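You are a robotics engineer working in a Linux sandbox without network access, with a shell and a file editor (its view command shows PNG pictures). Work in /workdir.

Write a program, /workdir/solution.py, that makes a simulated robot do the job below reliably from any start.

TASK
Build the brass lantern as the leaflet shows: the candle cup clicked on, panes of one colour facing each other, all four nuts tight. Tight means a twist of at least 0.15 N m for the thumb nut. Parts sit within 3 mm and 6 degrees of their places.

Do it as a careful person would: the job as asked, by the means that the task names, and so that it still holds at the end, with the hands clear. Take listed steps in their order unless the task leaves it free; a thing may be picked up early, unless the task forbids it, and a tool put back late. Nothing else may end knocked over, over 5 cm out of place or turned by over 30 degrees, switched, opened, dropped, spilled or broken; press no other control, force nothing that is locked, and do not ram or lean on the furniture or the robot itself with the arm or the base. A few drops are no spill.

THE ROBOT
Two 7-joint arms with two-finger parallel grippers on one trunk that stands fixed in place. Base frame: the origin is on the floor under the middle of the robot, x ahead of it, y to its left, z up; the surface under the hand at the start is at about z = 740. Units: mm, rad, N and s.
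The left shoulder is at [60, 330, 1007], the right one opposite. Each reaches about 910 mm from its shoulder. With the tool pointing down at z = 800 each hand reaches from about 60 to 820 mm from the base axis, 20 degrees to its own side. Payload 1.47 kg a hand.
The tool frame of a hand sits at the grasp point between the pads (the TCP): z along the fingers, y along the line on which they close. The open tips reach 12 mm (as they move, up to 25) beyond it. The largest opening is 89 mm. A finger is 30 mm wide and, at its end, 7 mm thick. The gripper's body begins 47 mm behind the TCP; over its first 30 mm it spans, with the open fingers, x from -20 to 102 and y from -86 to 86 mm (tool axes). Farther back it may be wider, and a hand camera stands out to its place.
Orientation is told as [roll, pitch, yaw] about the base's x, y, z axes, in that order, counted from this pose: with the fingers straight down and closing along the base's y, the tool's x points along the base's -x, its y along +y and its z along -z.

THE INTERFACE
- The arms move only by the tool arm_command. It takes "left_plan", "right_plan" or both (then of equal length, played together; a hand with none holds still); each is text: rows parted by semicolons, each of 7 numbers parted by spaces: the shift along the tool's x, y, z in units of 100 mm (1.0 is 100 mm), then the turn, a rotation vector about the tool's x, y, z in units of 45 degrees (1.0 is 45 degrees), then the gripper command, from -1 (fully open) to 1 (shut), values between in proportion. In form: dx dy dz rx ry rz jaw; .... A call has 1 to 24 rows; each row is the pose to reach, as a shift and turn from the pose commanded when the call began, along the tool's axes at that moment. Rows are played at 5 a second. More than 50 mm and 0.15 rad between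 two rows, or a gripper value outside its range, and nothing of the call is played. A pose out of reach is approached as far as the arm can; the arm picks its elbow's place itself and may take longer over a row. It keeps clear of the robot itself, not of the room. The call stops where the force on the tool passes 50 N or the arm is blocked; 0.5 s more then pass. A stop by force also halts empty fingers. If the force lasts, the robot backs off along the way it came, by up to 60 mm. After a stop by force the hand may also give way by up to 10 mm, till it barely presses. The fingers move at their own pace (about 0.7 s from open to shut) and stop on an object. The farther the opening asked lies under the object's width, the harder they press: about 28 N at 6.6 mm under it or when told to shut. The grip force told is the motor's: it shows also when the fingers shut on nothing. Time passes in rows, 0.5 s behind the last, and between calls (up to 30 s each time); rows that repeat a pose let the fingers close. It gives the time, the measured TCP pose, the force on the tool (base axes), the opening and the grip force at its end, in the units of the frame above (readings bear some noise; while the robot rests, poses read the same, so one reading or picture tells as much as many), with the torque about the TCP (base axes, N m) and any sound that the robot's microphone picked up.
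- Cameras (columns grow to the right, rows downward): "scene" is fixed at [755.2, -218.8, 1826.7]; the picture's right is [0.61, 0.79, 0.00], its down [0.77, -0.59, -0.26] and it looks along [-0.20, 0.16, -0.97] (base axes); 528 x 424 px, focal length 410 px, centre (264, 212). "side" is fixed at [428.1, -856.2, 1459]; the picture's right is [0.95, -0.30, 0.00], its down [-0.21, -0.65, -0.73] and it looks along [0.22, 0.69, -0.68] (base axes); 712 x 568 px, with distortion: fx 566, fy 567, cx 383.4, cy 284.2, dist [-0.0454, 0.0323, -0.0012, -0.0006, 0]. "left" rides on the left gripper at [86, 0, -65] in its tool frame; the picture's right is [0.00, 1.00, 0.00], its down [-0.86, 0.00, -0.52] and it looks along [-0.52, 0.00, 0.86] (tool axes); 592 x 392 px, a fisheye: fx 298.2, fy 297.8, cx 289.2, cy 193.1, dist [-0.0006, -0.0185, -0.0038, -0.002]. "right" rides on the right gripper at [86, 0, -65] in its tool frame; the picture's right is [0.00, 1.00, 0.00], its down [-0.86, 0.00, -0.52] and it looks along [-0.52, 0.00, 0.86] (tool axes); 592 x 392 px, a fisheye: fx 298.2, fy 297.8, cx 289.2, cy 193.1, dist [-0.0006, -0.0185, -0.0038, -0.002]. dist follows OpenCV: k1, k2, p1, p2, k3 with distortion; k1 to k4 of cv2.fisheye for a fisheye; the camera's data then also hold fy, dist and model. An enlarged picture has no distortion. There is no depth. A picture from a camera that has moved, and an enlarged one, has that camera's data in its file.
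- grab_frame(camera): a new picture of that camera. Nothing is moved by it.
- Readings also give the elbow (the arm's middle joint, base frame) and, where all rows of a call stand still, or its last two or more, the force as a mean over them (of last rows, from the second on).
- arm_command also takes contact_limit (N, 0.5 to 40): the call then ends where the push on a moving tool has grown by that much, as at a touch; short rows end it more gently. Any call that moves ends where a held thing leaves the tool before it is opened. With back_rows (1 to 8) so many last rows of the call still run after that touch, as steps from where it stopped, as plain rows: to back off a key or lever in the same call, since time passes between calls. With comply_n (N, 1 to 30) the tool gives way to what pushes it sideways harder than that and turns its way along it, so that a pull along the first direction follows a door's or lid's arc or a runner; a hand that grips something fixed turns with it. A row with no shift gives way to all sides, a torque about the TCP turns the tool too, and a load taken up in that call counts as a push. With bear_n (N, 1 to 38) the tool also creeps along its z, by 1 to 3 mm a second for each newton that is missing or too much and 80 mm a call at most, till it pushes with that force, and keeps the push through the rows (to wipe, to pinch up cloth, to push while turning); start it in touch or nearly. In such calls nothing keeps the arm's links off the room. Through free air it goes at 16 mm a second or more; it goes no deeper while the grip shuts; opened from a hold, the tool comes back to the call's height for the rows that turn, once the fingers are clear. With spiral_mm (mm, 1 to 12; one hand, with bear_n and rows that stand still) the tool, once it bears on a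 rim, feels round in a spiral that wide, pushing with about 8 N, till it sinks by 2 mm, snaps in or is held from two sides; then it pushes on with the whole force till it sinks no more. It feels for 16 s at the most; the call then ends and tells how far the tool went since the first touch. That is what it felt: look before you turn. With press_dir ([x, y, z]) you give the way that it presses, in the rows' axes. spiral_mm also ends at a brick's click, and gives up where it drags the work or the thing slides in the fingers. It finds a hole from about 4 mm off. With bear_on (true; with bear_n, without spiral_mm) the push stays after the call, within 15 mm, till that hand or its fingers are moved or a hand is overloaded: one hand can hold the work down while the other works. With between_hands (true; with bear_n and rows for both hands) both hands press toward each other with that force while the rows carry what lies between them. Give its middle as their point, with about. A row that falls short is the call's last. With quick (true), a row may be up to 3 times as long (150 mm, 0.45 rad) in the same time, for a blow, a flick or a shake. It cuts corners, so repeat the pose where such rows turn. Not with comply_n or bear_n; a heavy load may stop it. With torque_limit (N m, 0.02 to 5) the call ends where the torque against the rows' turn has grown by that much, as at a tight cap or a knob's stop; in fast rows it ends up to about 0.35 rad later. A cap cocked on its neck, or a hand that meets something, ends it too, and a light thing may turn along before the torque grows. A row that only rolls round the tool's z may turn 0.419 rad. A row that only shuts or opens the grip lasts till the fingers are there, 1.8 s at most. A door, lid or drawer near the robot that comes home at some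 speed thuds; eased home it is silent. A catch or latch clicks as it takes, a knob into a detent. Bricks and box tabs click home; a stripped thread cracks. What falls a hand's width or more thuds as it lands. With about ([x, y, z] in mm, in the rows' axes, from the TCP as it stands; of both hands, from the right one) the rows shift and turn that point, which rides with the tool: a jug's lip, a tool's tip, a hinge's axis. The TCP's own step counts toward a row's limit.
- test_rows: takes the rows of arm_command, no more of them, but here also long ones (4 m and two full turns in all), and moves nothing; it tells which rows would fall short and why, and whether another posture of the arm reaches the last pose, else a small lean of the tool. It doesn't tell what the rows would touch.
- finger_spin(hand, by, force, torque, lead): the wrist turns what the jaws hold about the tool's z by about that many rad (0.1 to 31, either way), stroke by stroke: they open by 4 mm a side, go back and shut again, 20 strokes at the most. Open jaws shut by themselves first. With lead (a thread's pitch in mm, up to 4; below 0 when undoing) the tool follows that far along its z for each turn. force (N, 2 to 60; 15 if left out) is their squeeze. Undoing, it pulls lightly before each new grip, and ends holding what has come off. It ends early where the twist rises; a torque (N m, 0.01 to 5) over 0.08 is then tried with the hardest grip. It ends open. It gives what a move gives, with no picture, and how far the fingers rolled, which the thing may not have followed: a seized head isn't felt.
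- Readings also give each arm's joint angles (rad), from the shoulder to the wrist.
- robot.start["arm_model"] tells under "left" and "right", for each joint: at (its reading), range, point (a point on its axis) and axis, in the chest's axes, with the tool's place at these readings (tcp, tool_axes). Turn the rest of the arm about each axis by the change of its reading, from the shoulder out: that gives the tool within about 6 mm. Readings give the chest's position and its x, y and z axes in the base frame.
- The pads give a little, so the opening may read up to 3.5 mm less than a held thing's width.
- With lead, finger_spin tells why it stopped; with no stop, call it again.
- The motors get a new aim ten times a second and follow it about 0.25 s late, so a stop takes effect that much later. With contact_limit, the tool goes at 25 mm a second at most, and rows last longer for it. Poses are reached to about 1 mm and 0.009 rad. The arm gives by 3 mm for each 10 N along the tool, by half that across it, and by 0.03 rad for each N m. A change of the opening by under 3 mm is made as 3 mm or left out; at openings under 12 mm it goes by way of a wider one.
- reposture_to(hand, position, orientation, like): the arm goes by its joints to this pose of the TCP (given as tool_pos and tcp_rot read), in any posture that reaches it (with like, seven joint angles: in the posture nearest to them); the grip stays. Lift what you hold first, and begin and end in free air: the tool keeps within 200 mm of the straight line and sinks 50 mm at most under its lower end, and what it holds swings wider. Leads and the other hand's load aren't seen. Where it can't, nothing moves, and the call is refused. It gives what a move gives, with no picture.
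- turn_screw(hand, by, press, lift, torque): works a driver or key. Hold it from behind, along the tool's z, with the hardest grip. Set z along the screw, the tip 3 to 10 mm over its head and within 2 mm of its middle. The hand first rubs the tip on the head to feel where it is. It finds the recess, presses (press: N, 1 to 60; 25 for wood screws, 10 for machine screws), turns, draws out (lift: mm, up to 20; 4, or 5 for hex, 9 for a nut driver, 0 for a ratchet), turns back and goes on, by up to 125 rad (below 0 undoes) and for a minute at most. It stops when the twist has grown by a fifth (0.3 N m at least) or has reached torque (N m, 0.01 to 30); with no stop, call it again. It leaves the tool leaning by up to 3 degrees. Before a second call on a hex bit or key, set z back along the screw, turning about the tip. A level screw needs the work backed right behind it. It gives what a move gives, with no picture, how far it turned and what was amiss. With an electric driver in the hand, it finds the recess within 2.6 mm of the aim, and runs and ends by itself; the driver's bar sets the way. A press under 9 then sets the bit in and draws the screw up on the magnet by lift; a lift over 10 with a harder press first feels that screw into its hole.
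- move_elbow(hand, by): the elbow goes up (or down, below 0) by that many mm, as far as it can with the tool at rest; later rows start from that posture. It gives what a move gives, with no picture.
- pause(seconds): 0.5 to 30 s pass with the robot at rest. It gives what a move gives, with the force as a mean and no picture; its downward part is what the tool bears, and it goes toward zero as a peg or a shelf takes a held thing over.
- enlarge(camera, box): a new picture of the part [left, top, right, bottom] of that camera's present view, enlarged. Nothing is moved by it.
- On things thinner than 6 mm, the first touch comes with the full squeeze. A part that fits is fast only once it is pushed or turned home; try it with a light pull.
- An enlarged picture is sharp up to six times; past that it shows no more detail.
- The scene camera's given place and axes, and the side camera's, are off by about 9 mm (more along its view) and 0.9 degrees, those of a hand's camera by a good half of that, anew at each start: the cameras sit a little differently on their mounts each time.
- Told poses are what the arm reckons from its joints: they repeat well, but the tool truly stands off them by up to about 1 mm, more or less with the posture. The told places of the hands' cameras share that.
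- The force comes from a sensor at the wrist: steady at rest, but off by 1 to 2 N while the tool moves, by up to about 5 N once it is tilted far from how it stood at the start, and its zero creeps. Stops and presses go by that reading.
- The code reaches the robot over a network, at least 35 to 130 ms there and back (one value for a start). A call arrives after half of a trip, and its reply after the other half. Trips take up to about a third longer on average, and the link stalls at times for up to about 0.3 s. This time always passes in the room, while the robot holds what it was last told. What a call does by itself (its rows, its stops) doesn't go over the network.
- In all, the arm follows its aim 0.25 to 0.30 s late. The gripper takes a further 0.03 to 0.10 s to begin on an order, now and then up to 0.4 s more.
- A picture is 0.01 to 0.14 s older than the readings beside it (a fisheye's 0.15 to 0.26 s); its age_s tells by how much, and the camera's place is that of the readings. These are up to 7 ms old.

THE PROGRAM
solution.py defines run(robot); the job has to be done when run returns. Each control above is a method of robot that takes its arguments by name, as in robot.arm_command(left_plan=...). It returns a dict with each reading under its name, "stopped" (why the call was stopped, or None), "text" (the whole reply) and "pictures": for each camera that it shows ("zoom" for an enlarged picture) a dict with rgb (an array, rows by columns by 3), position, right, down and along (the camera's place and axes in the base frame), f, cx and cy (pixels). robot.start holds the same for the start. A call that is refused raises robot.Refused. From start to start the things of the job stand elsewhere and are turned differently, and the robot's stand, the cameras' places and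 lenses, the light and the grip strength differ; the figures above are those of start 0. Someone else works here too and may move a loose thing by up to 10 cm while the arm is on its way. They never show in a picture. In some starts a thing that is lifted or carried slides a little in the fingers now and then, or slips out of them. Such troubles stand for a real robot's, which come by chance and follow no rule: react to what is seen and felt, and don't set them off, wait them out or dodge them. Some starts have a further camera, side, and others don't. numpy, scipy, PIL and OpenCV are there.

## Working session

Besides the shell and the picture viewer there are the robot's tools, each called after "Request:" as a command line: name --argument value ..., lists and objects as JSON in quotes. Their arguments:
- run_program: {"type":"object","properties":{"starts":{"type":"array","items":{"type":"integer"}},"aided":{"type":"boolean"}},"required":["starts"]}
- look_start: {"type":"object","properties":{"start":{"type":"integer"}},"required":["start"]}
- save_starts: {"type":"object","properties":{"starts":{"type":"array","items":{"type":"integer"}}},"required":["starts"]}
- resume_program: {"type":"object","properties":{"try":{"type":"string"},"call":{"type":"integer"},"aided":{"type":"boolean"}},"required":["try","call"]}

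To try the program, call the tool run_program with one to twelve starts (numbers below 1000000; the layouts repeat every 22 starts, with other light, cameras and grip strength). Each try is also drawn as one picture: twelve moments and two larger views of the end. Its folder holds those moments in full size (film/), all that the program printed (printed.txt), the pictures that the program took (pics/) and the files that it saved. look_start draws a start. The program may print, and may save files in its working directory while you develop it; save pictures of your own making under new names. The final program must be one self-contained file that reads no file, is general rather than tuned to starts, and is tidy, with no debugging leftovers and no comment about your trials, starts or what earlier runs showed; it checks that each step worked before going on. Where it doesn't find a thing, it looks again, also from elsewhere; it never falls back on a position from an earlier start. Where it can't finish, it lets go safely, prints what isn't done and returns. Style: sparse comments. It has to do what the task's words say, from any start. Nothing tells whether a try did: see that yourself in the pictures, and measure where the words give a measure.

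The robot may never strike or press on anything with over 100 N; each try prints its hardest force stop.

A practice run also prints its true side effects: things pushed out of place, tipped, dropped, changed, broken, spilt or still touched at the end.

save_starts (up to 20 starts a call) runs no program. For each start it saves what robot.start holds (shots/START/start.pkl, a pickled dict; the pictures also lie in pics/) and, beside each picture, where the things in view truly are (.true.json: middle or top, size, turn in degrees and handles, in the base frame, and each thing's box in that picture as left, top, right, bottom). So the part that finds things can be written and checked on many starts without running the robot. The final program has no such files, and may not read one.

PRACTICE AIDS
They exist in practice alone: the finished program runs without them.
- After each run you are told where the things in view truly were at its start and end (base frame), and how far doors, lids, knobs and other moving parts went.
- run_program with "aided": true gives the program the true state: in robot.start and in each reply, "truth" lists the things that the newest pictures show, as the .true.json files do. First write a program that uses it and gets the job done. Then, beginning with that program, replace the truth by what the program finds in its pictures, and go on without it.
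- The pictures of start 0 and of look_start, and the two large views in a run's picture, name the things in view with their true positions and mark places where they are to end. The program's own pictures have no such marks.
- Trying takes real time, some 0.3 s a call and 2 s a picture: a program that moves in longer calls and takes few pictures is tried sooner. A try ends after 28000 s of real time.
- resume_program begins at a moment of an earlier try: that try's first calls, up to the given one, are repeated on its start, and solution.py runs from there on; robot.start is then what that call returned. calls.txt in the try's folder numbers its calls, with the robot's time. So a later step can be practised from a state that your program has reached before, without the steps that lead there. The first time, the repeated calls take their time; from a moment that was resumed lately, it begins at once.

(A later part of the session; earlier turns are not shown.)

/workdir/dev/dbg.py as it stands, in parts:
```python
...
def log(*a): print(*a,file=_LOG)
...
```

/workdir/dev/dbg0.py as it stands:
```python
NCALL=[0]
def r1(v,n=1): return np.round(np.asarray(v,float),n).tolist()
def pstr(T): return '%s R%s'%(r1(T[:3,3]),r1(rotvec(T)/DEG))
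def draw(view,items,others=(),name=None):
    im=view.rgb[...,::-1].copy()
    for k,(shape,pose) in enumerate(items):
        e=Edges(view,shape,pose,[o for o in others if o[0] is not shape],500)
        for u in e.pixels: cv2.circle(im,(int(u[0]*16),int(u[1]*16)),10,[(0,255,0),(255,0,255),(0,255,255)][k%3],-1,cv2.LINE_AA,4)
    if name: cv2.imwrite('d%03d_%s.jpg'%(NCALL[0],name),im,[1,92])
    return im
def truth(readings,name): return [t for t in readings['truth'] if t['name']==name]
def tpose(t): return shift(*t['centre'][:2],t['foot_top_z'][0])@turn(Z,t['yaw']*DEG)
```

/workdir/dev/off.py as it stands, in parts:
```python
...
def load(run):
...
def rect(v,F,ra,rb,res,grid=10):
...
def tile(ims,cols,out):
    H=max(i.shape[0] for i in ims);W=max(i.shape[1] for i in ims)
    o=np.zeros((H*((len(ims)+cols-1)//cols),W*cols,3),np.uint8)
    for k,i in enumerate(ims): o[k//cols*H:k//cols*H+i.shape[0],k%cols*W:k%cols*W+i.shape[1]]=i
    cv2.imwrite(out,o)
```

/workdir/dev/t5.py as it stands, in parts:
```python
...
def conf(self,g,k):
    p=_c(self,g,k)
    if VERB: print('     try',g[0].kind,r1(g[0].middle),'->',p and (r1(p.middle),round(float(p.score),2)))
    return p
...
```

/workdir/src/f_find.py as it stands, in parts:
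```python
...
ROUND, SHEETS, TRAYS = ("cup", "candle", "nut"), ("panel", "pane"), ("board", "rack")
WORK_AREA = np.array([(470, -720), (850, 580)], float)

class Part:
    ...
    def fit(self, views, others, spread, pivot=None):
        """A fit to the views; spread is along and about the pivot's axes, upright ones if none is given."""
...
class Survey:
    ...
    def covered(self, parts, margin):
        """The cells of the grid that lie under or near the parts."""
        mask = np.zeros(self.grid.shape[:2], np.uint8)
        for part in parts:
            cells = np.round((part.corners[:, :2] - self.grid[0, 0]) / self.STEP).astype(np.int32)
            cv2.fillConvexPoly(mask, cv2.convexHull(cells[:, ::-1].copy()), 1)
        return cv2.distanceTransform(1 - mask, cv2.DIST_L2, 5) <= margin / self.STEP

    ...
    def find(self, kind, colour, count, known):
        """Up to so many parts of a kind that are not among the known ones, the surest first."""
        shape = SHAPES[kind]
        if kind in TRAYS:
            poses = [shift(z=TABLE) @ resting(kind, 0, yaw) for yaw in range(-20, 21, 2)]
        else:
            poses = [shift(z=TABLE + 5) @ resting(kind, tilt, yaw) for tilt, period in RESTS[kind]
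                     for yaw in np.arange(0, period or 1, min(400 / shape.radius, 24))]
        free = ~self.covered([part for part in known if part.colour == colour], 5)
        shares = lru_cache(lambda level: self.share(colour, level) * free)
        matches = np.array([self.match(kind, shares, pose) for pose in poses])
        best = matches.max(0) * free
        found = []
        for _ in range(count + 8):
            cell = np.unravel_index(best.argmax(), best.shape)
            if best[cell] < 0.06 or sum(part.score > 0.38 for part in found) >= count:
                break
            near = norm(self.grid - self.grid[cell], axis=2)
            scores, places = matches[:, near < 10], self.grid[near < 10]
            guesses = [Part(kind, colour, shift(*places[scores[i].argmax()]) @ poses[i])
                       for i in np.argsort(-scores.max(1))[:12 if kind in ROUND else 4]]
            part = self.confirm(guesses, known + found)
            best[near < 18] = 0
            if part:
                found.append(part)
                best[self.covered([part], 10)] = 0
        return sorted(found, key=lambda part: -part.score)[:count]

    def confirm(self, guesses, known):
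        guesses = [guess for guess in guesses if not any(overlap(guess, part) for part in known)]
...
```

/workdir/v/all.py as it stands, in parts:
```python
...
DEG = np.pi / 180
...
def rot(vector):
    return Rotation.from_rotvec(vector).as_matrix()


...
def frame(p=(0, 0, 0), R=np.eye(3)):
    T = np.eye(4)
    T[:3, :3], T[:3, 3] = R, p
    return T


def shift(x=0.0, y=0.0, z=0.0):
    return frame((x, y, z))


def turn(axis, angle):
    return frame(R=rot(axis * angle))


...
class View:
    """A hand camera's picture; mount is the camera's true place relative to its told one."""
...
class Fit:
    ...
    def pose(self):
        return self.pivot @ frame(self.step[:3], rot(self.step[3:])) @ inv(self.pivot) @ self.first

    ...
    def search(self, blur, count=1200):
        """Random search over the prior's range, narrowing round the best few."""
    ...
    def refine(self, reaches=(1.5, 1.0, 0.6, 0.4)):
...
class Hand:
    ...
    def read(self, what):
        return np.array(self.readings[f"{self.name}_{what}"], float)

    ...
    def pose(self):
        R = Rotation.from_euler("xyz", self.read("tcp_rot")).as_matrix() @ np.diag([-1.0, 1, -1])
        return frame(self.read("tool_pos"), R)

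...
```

View /workdir/v/a.png

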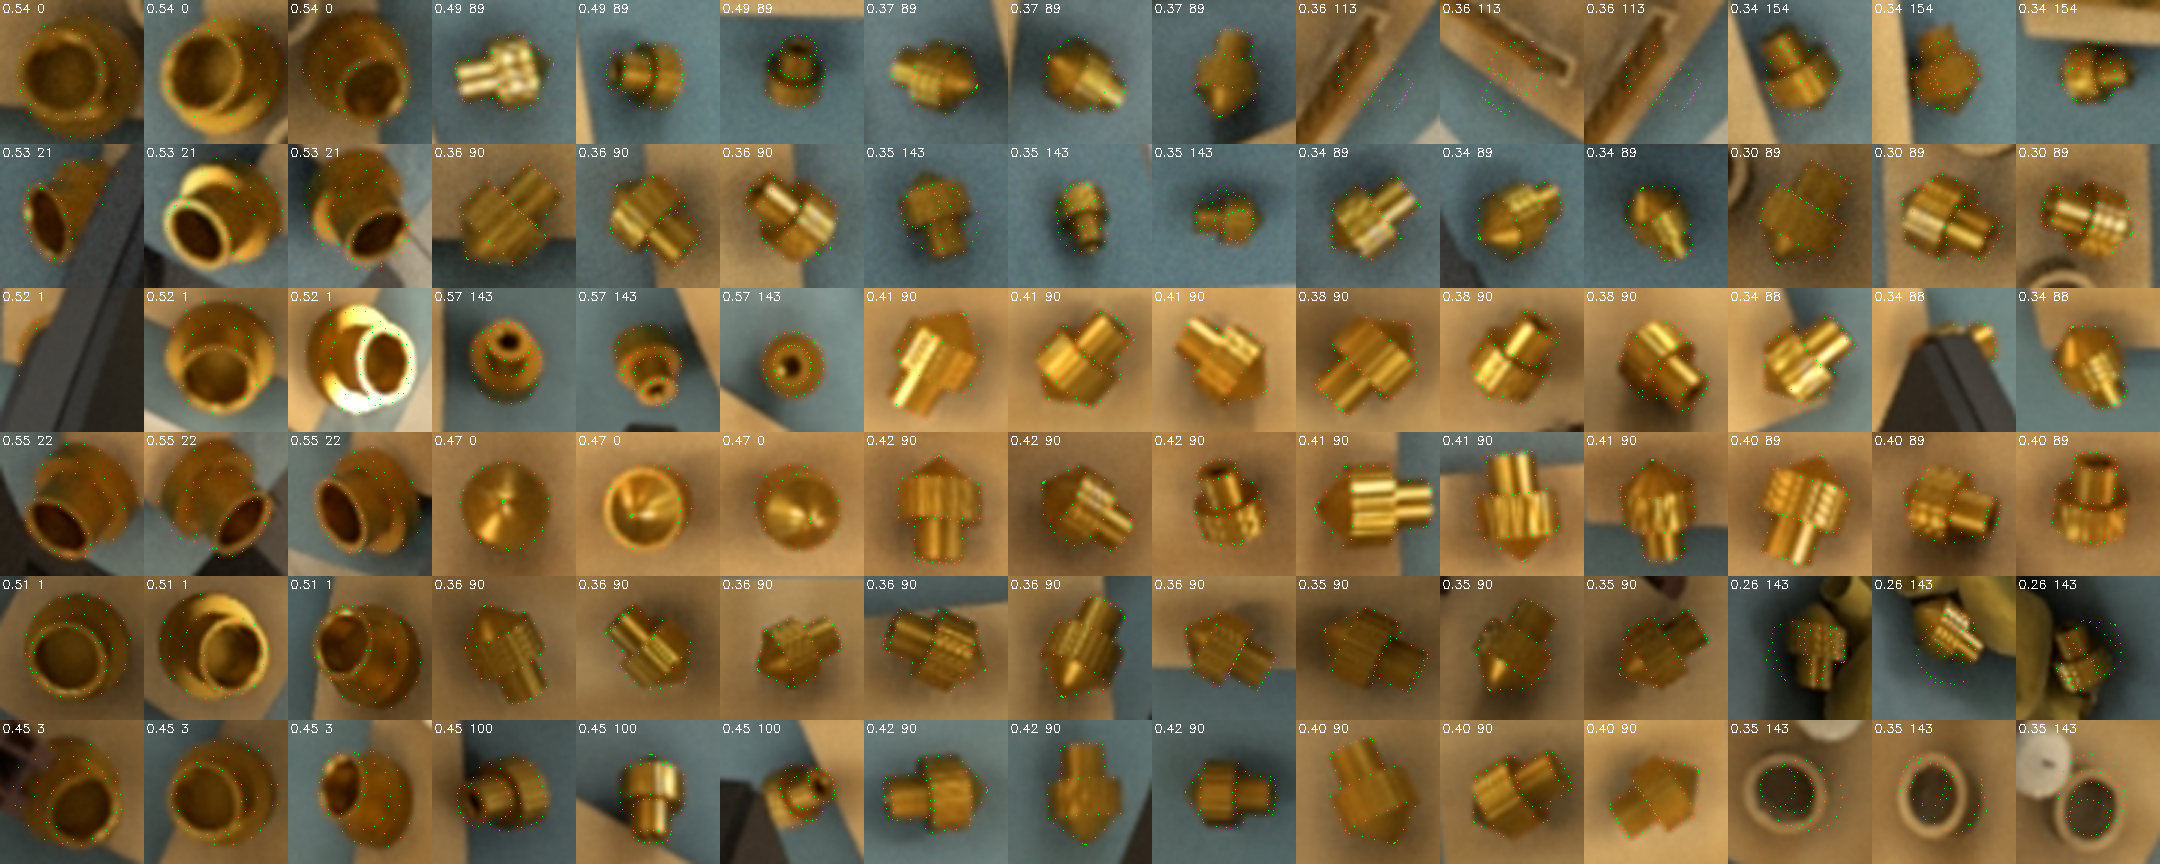

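```bash
cd /workdir && python3 - <<'E'
s=open('src/f_find.py').read()
s=s.replace('''            if best[cell] < 0.06 or sum(part.score > 0.38 for part in found) >= count:
                break
''','''            if best[cell] < 0.06 or sum(part.score > 0.38 + 0.5 * best[cell] for part in found) >= count:
                break
''').replace('''            best[near < 18] = 0
            if part:
                found.append(part)
                best[self.covered([part], 10)] = 0
''','''            if part:
                part.score += 0.5 * best[cell]
                found.append(part)
                best[self.covered([part], 6)] = 0
            best[near < 18] = 0
''').replace("(850, 580)","(900, 580)")
open('src/f_find.py','w').write(s)
E
sed -i "s/and (r1(p.middle),round(float(p.score),2)))/and (r1(p.middle),round(float(p.score),2)))/" dev/t5.py
python3 dev/t5.py | grep -e nut -e cup -e panel -e MISS
cat > dev/t6.py <<'E'
exec(open('/workdir/dev/off.py').read())
L=pickle.load(open('/workdir/runs/004_start1/log.pkl','rb')); m=pickle.load(open('/workdir/runs/004_start1/mount.pkl','rb'))
print(type(L),L[0].keys() if isinstance(L[0],dict) else [type(x) for x in L[0]])
print([ (i,x[0]) for i,x in enumerate(L)] if not isinstance(L[0],dict) else '')
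E
python3 dev/t6.py; cat dev/dims.py; grep -n nut dev/d2.py
```

```text
006_start0 pane orange MISSING ['0.73 e0.6 t4 z747'] 12.8s
006_start0 cup brass OK ['0.86 e1.6 t3 z749'] 13.5s
006_start0 panel brass OK ['0.69 e2.8 t4 z749', '0.68 e1.4 t2 z749', '0.64 e0.5 t3 z748', '0.62 e1.4 t2 z749'] 17.5s
006_start0 nut brass OK ['0.67 e-1.0 t90 z741', '0.64 e-1.0 t164 z738', '0.62 e-1.0 t144 z738', '0.62 e-1.0 t91 z750'] 20.6s
006_start12 cup brass OK ['0.75 e1.2 t21 z742'] 15.3s
006_start12 panel brass OK ['0.66 e1.5 t1 z749', '0.64 e1.3 t1 z748', '0.63 e2.1 t4 z747', '0.62 e1.3 t3 z748'] 19.4s
006_start12 nut brass OK ['0.69 e-1.0 t91 z750', '0.65 e-1.0 t143 z739', '0.62 e-1.0 t89 z750', '0.60 e-1.0 t144 z740'] 23.7s
006_start14 cup brass OK ['0.78 e1.0 t2 z749'] 15.8s
006_start14 panel brass OK ['0.62 e2.2 t1 z748', '0.60 e2.5 t5 z748', '0.59 e1.2 t2 z748', '0.58 e2.1 t3 z748'] 19.5s
006_start14 nut brass OK ['0.88 e-1.0 t143 z740', '0.68 e-1.0 t91 z750', '0.67 e-1.0 t90 z750', '0.59 e-1.0 t144 z741'] 23.9s
006_start17 cup brass OK ['0.77 e0.8 t23 z739'] 16.7s
006_start17 panel brass OK ['0.65 e0.4 t2 z749', '0.65 e1.7 t4 z750', '0.62 e0.9 t1 z749', '0.60 e1.4 t2 z749'] 20.5s
006_start17 nut brass OK ['0.81 e-1.0 t1 z749', '0.75 e-1.0 t89 z749', '0.75 e-1.0 t90 z749', '0.73 e-1.0 t90 z749'] 23.7s
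006_start2 pane orange MISSING ['0.75 e1.8 t4 z748'] 12.2s
006_start2 cup brass OK ['0.81 e1.3 t1 z749'] 13.0s
006_start2 panel brass OK ['0.63 e1.5 t3 z749', '0.62 e1.8 t6 z750', '0.59 e1.8 t3 z749', '0.57 e2.3 t4 z751'] 16.8s
006_start2 nut brass OK ['0.72 e-1.0 t91 z750', '0.71 e-1.0 t90 z750', '0.68 e-1.0 t90 z750', '0.56 e-1.0 t90 z740'] 22.7s
006_start6 pane orange MISSING ['0.78 e1.2 t3 z748'] 11.0s
006_start6 cup brass OK ['0.76 e2.4 t2 z750'] 11.7s
006_start6 panel brass OK ['0.70 e2.3 t3 z750', '0.68 e1.2 t5 z749', '0.63 e1.0 t3 z748', '0.59 e1.0 t3 z750'] 14.9s
006_start6 nut brass OK ['0.74 e-1.0 t91 z741', '0.73 e-1.0 t101 z741', '0.73 e-1.0 t91 z750', '0.66 e-1.0 t90 z751'] 18.6s
<class 'list'> dict_keys(['tag', 'hand', 'pic', 'n', 'poses', 'opening'])

import sys,pickle; sys.path.insert(0,'/workdir/dev')
from cam import tile
for f in ('a_base','b_shape','d_fit'): exec(open(f'/workdir/src/{f}.py').read())
def draw(view,items,others=(),size=None):
    im=view.rgb[...,::-1].copy()
    for shape,pose in items:
        e=Edges(view,shape,pose,others,900)
        for u in e.pixels: cv2.circle(im,(int(u[0]*16),int(u[1]*16)),10,(0,255,0),-1,cv2.LINE_AA,4)
    return cv2.resize(im,(size,size*im.shape[0]//im.shape[1]),interpolation=cv2.INTER_AREA) if size else im
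def dims(make,d,pose,views,fixed=(),others=None,spread=(3,3,.3,.1,.1,3),reaches=(2,1.5,1,1,.6,.6,.4,.4)):
    others=others or [[]]*len(views)
    d=dict(d); keys=[k for k in d if k not in fixed]
    pose=Fit(make(**d),pose,views,others,spread).search(2).refine().pose
    poses=[pose]*len(views); V=len(views); K=len(keys)
    for reach in reaches:
        s=make(**d); dP=[]
        for k in keys:
            for h in (.002,-.002):
                s2=make(**{**d,k:d[k]+h})
                if len(s2.points)==len(s.points): break
            dP.append((s2.points-s.points)/h)
        dP=np.array(dP); A=[];b=[];w=[]
        for i,v in enumerate(views):
            e=Edges(v,s,poses[i],others[i],1500); off,tr=e.offsets(reach); nz=.4+.25*reach*e.scale
            m=(e.across[:,:,None]*e.motion(frame(apply(poses[i],s.middle)))).sum(1)
            g=(e.across[:,:,None]*e.rate).sum(1)@poses[i][:3,:3]
            J=np.zeros((len(off),K+6+6*V)); J[:,:K]=(dP[:,e.index]*g).sum(2).T; J[:,K:K+6]=m; J[:,K+6+6*i:K+12+6*i]=m
            A.append(J/nz);b.append(off/nz);w.append(tr)
        A=np.vstack(A);b=np.concatenate(b);w=np.concatenate(w)
        pr=np.r_[[.5]*K,np.array(spread)*[1,1,1,DEG,DEG,DEG]+1e-6,np.tile([.6,.6,.6,.002,.002,.002],V)]
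        x=np.zeros(len(pr))
        for _ in range(8):
            W=w/(1+(b-A@x)**2/2)**2; N=A.T@(A*W[:,None])+np.diag(pr**-2.); x=np.linalg.solve(N,A.T@(W*b))
        for k,dx in zip(keys,x): d[k]+=dx
        for i in range(V):
            t=x[K:K+6]+x[K+6+6*i:K+12+6*i]; c=frame(apply(poses[i],s.middle)); poses[i]=c@frame(t[:3],rot(t[3:]))@inv(c)@poses[i]
    sd=np.sqrt(np.diag(inv(N)))
    print(make.__name__,{k:'%.2f(%.2f)'%(d[k],e) for k,e in zip(keys,sd)}); print('  ',[ (np.round(p[:3,3],1).tolist(),float(round(heading(p[:3,0])/DEG,1))) for p in poses[:3]])
    return make(**d),poses
13:def nut(rn,hn,rh,hh,rc,hc,rt): return Shape().lathe([(rn,0),(rn,hn)]).lathe([(rh,hn),(rh,hh)]).lathe([(rc,hh),(rt,hc)]).done()
52:go(nut,dict(rn=7,hn=12,rh=12,hh=24,rc=11,hc=32,rt=1),shift(548,-283,761)@turn(X,-90*DEG),[23,26],[23],spread=(6,6,1,2,0,4),fixed=('rh',))
```

```bash
cd /workdir && python3 - <<'E'
s=open('src/f_find.py').read()
s=s.replace("best = matches.max(0) * free\n","best = matches.max(0) * free * np.where(self.grid[..., 0] < 810, 1, 0.3)\n")
open('src/f_find.py','w').write(s)
E
cat > dev/t6.py <<'E'
exec(open('/workdir/dev/off.py').read())
L=pickle.load(open('/workdir/runs/004_start1/log.pkl','rb')); m=pickle.load(open('/workdir/runs/004_start1/mount.pkl','rb'))
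def V(i): mm=m[L[i]['hand']]; return View(L[i]['pic'],frame(mm[:3],rot(mm[3:])),89)
p=Part('nut','brass',shift(548,-283,761)@turn(X,-90*DEG))
vs=[V(23),V(26)]
ims=[]
for v in vs:
    f=p.fit([v],[],(5,5,1,3,1,5)).search(2).refine(); print(f.score,pstr(f.pose))
    ims.append(draw(v,[(p.shape,f.pose)]))
    F=f.pose@turn(X,90*DEG); 
    ims.append(rect(v,F,(-18,18),(-4,38),.07,2))
tile(ims,4,'a.png')
E
python3 dev/t6.py
```

```text
0.49434555166857524 [546.3, -281.6, 761.8] R[-89.7, 1.0, -1.0]
0.5328019354458813 [546.9, -280.8, 762.2] R[-89.8, 0.9, -0.9]
```

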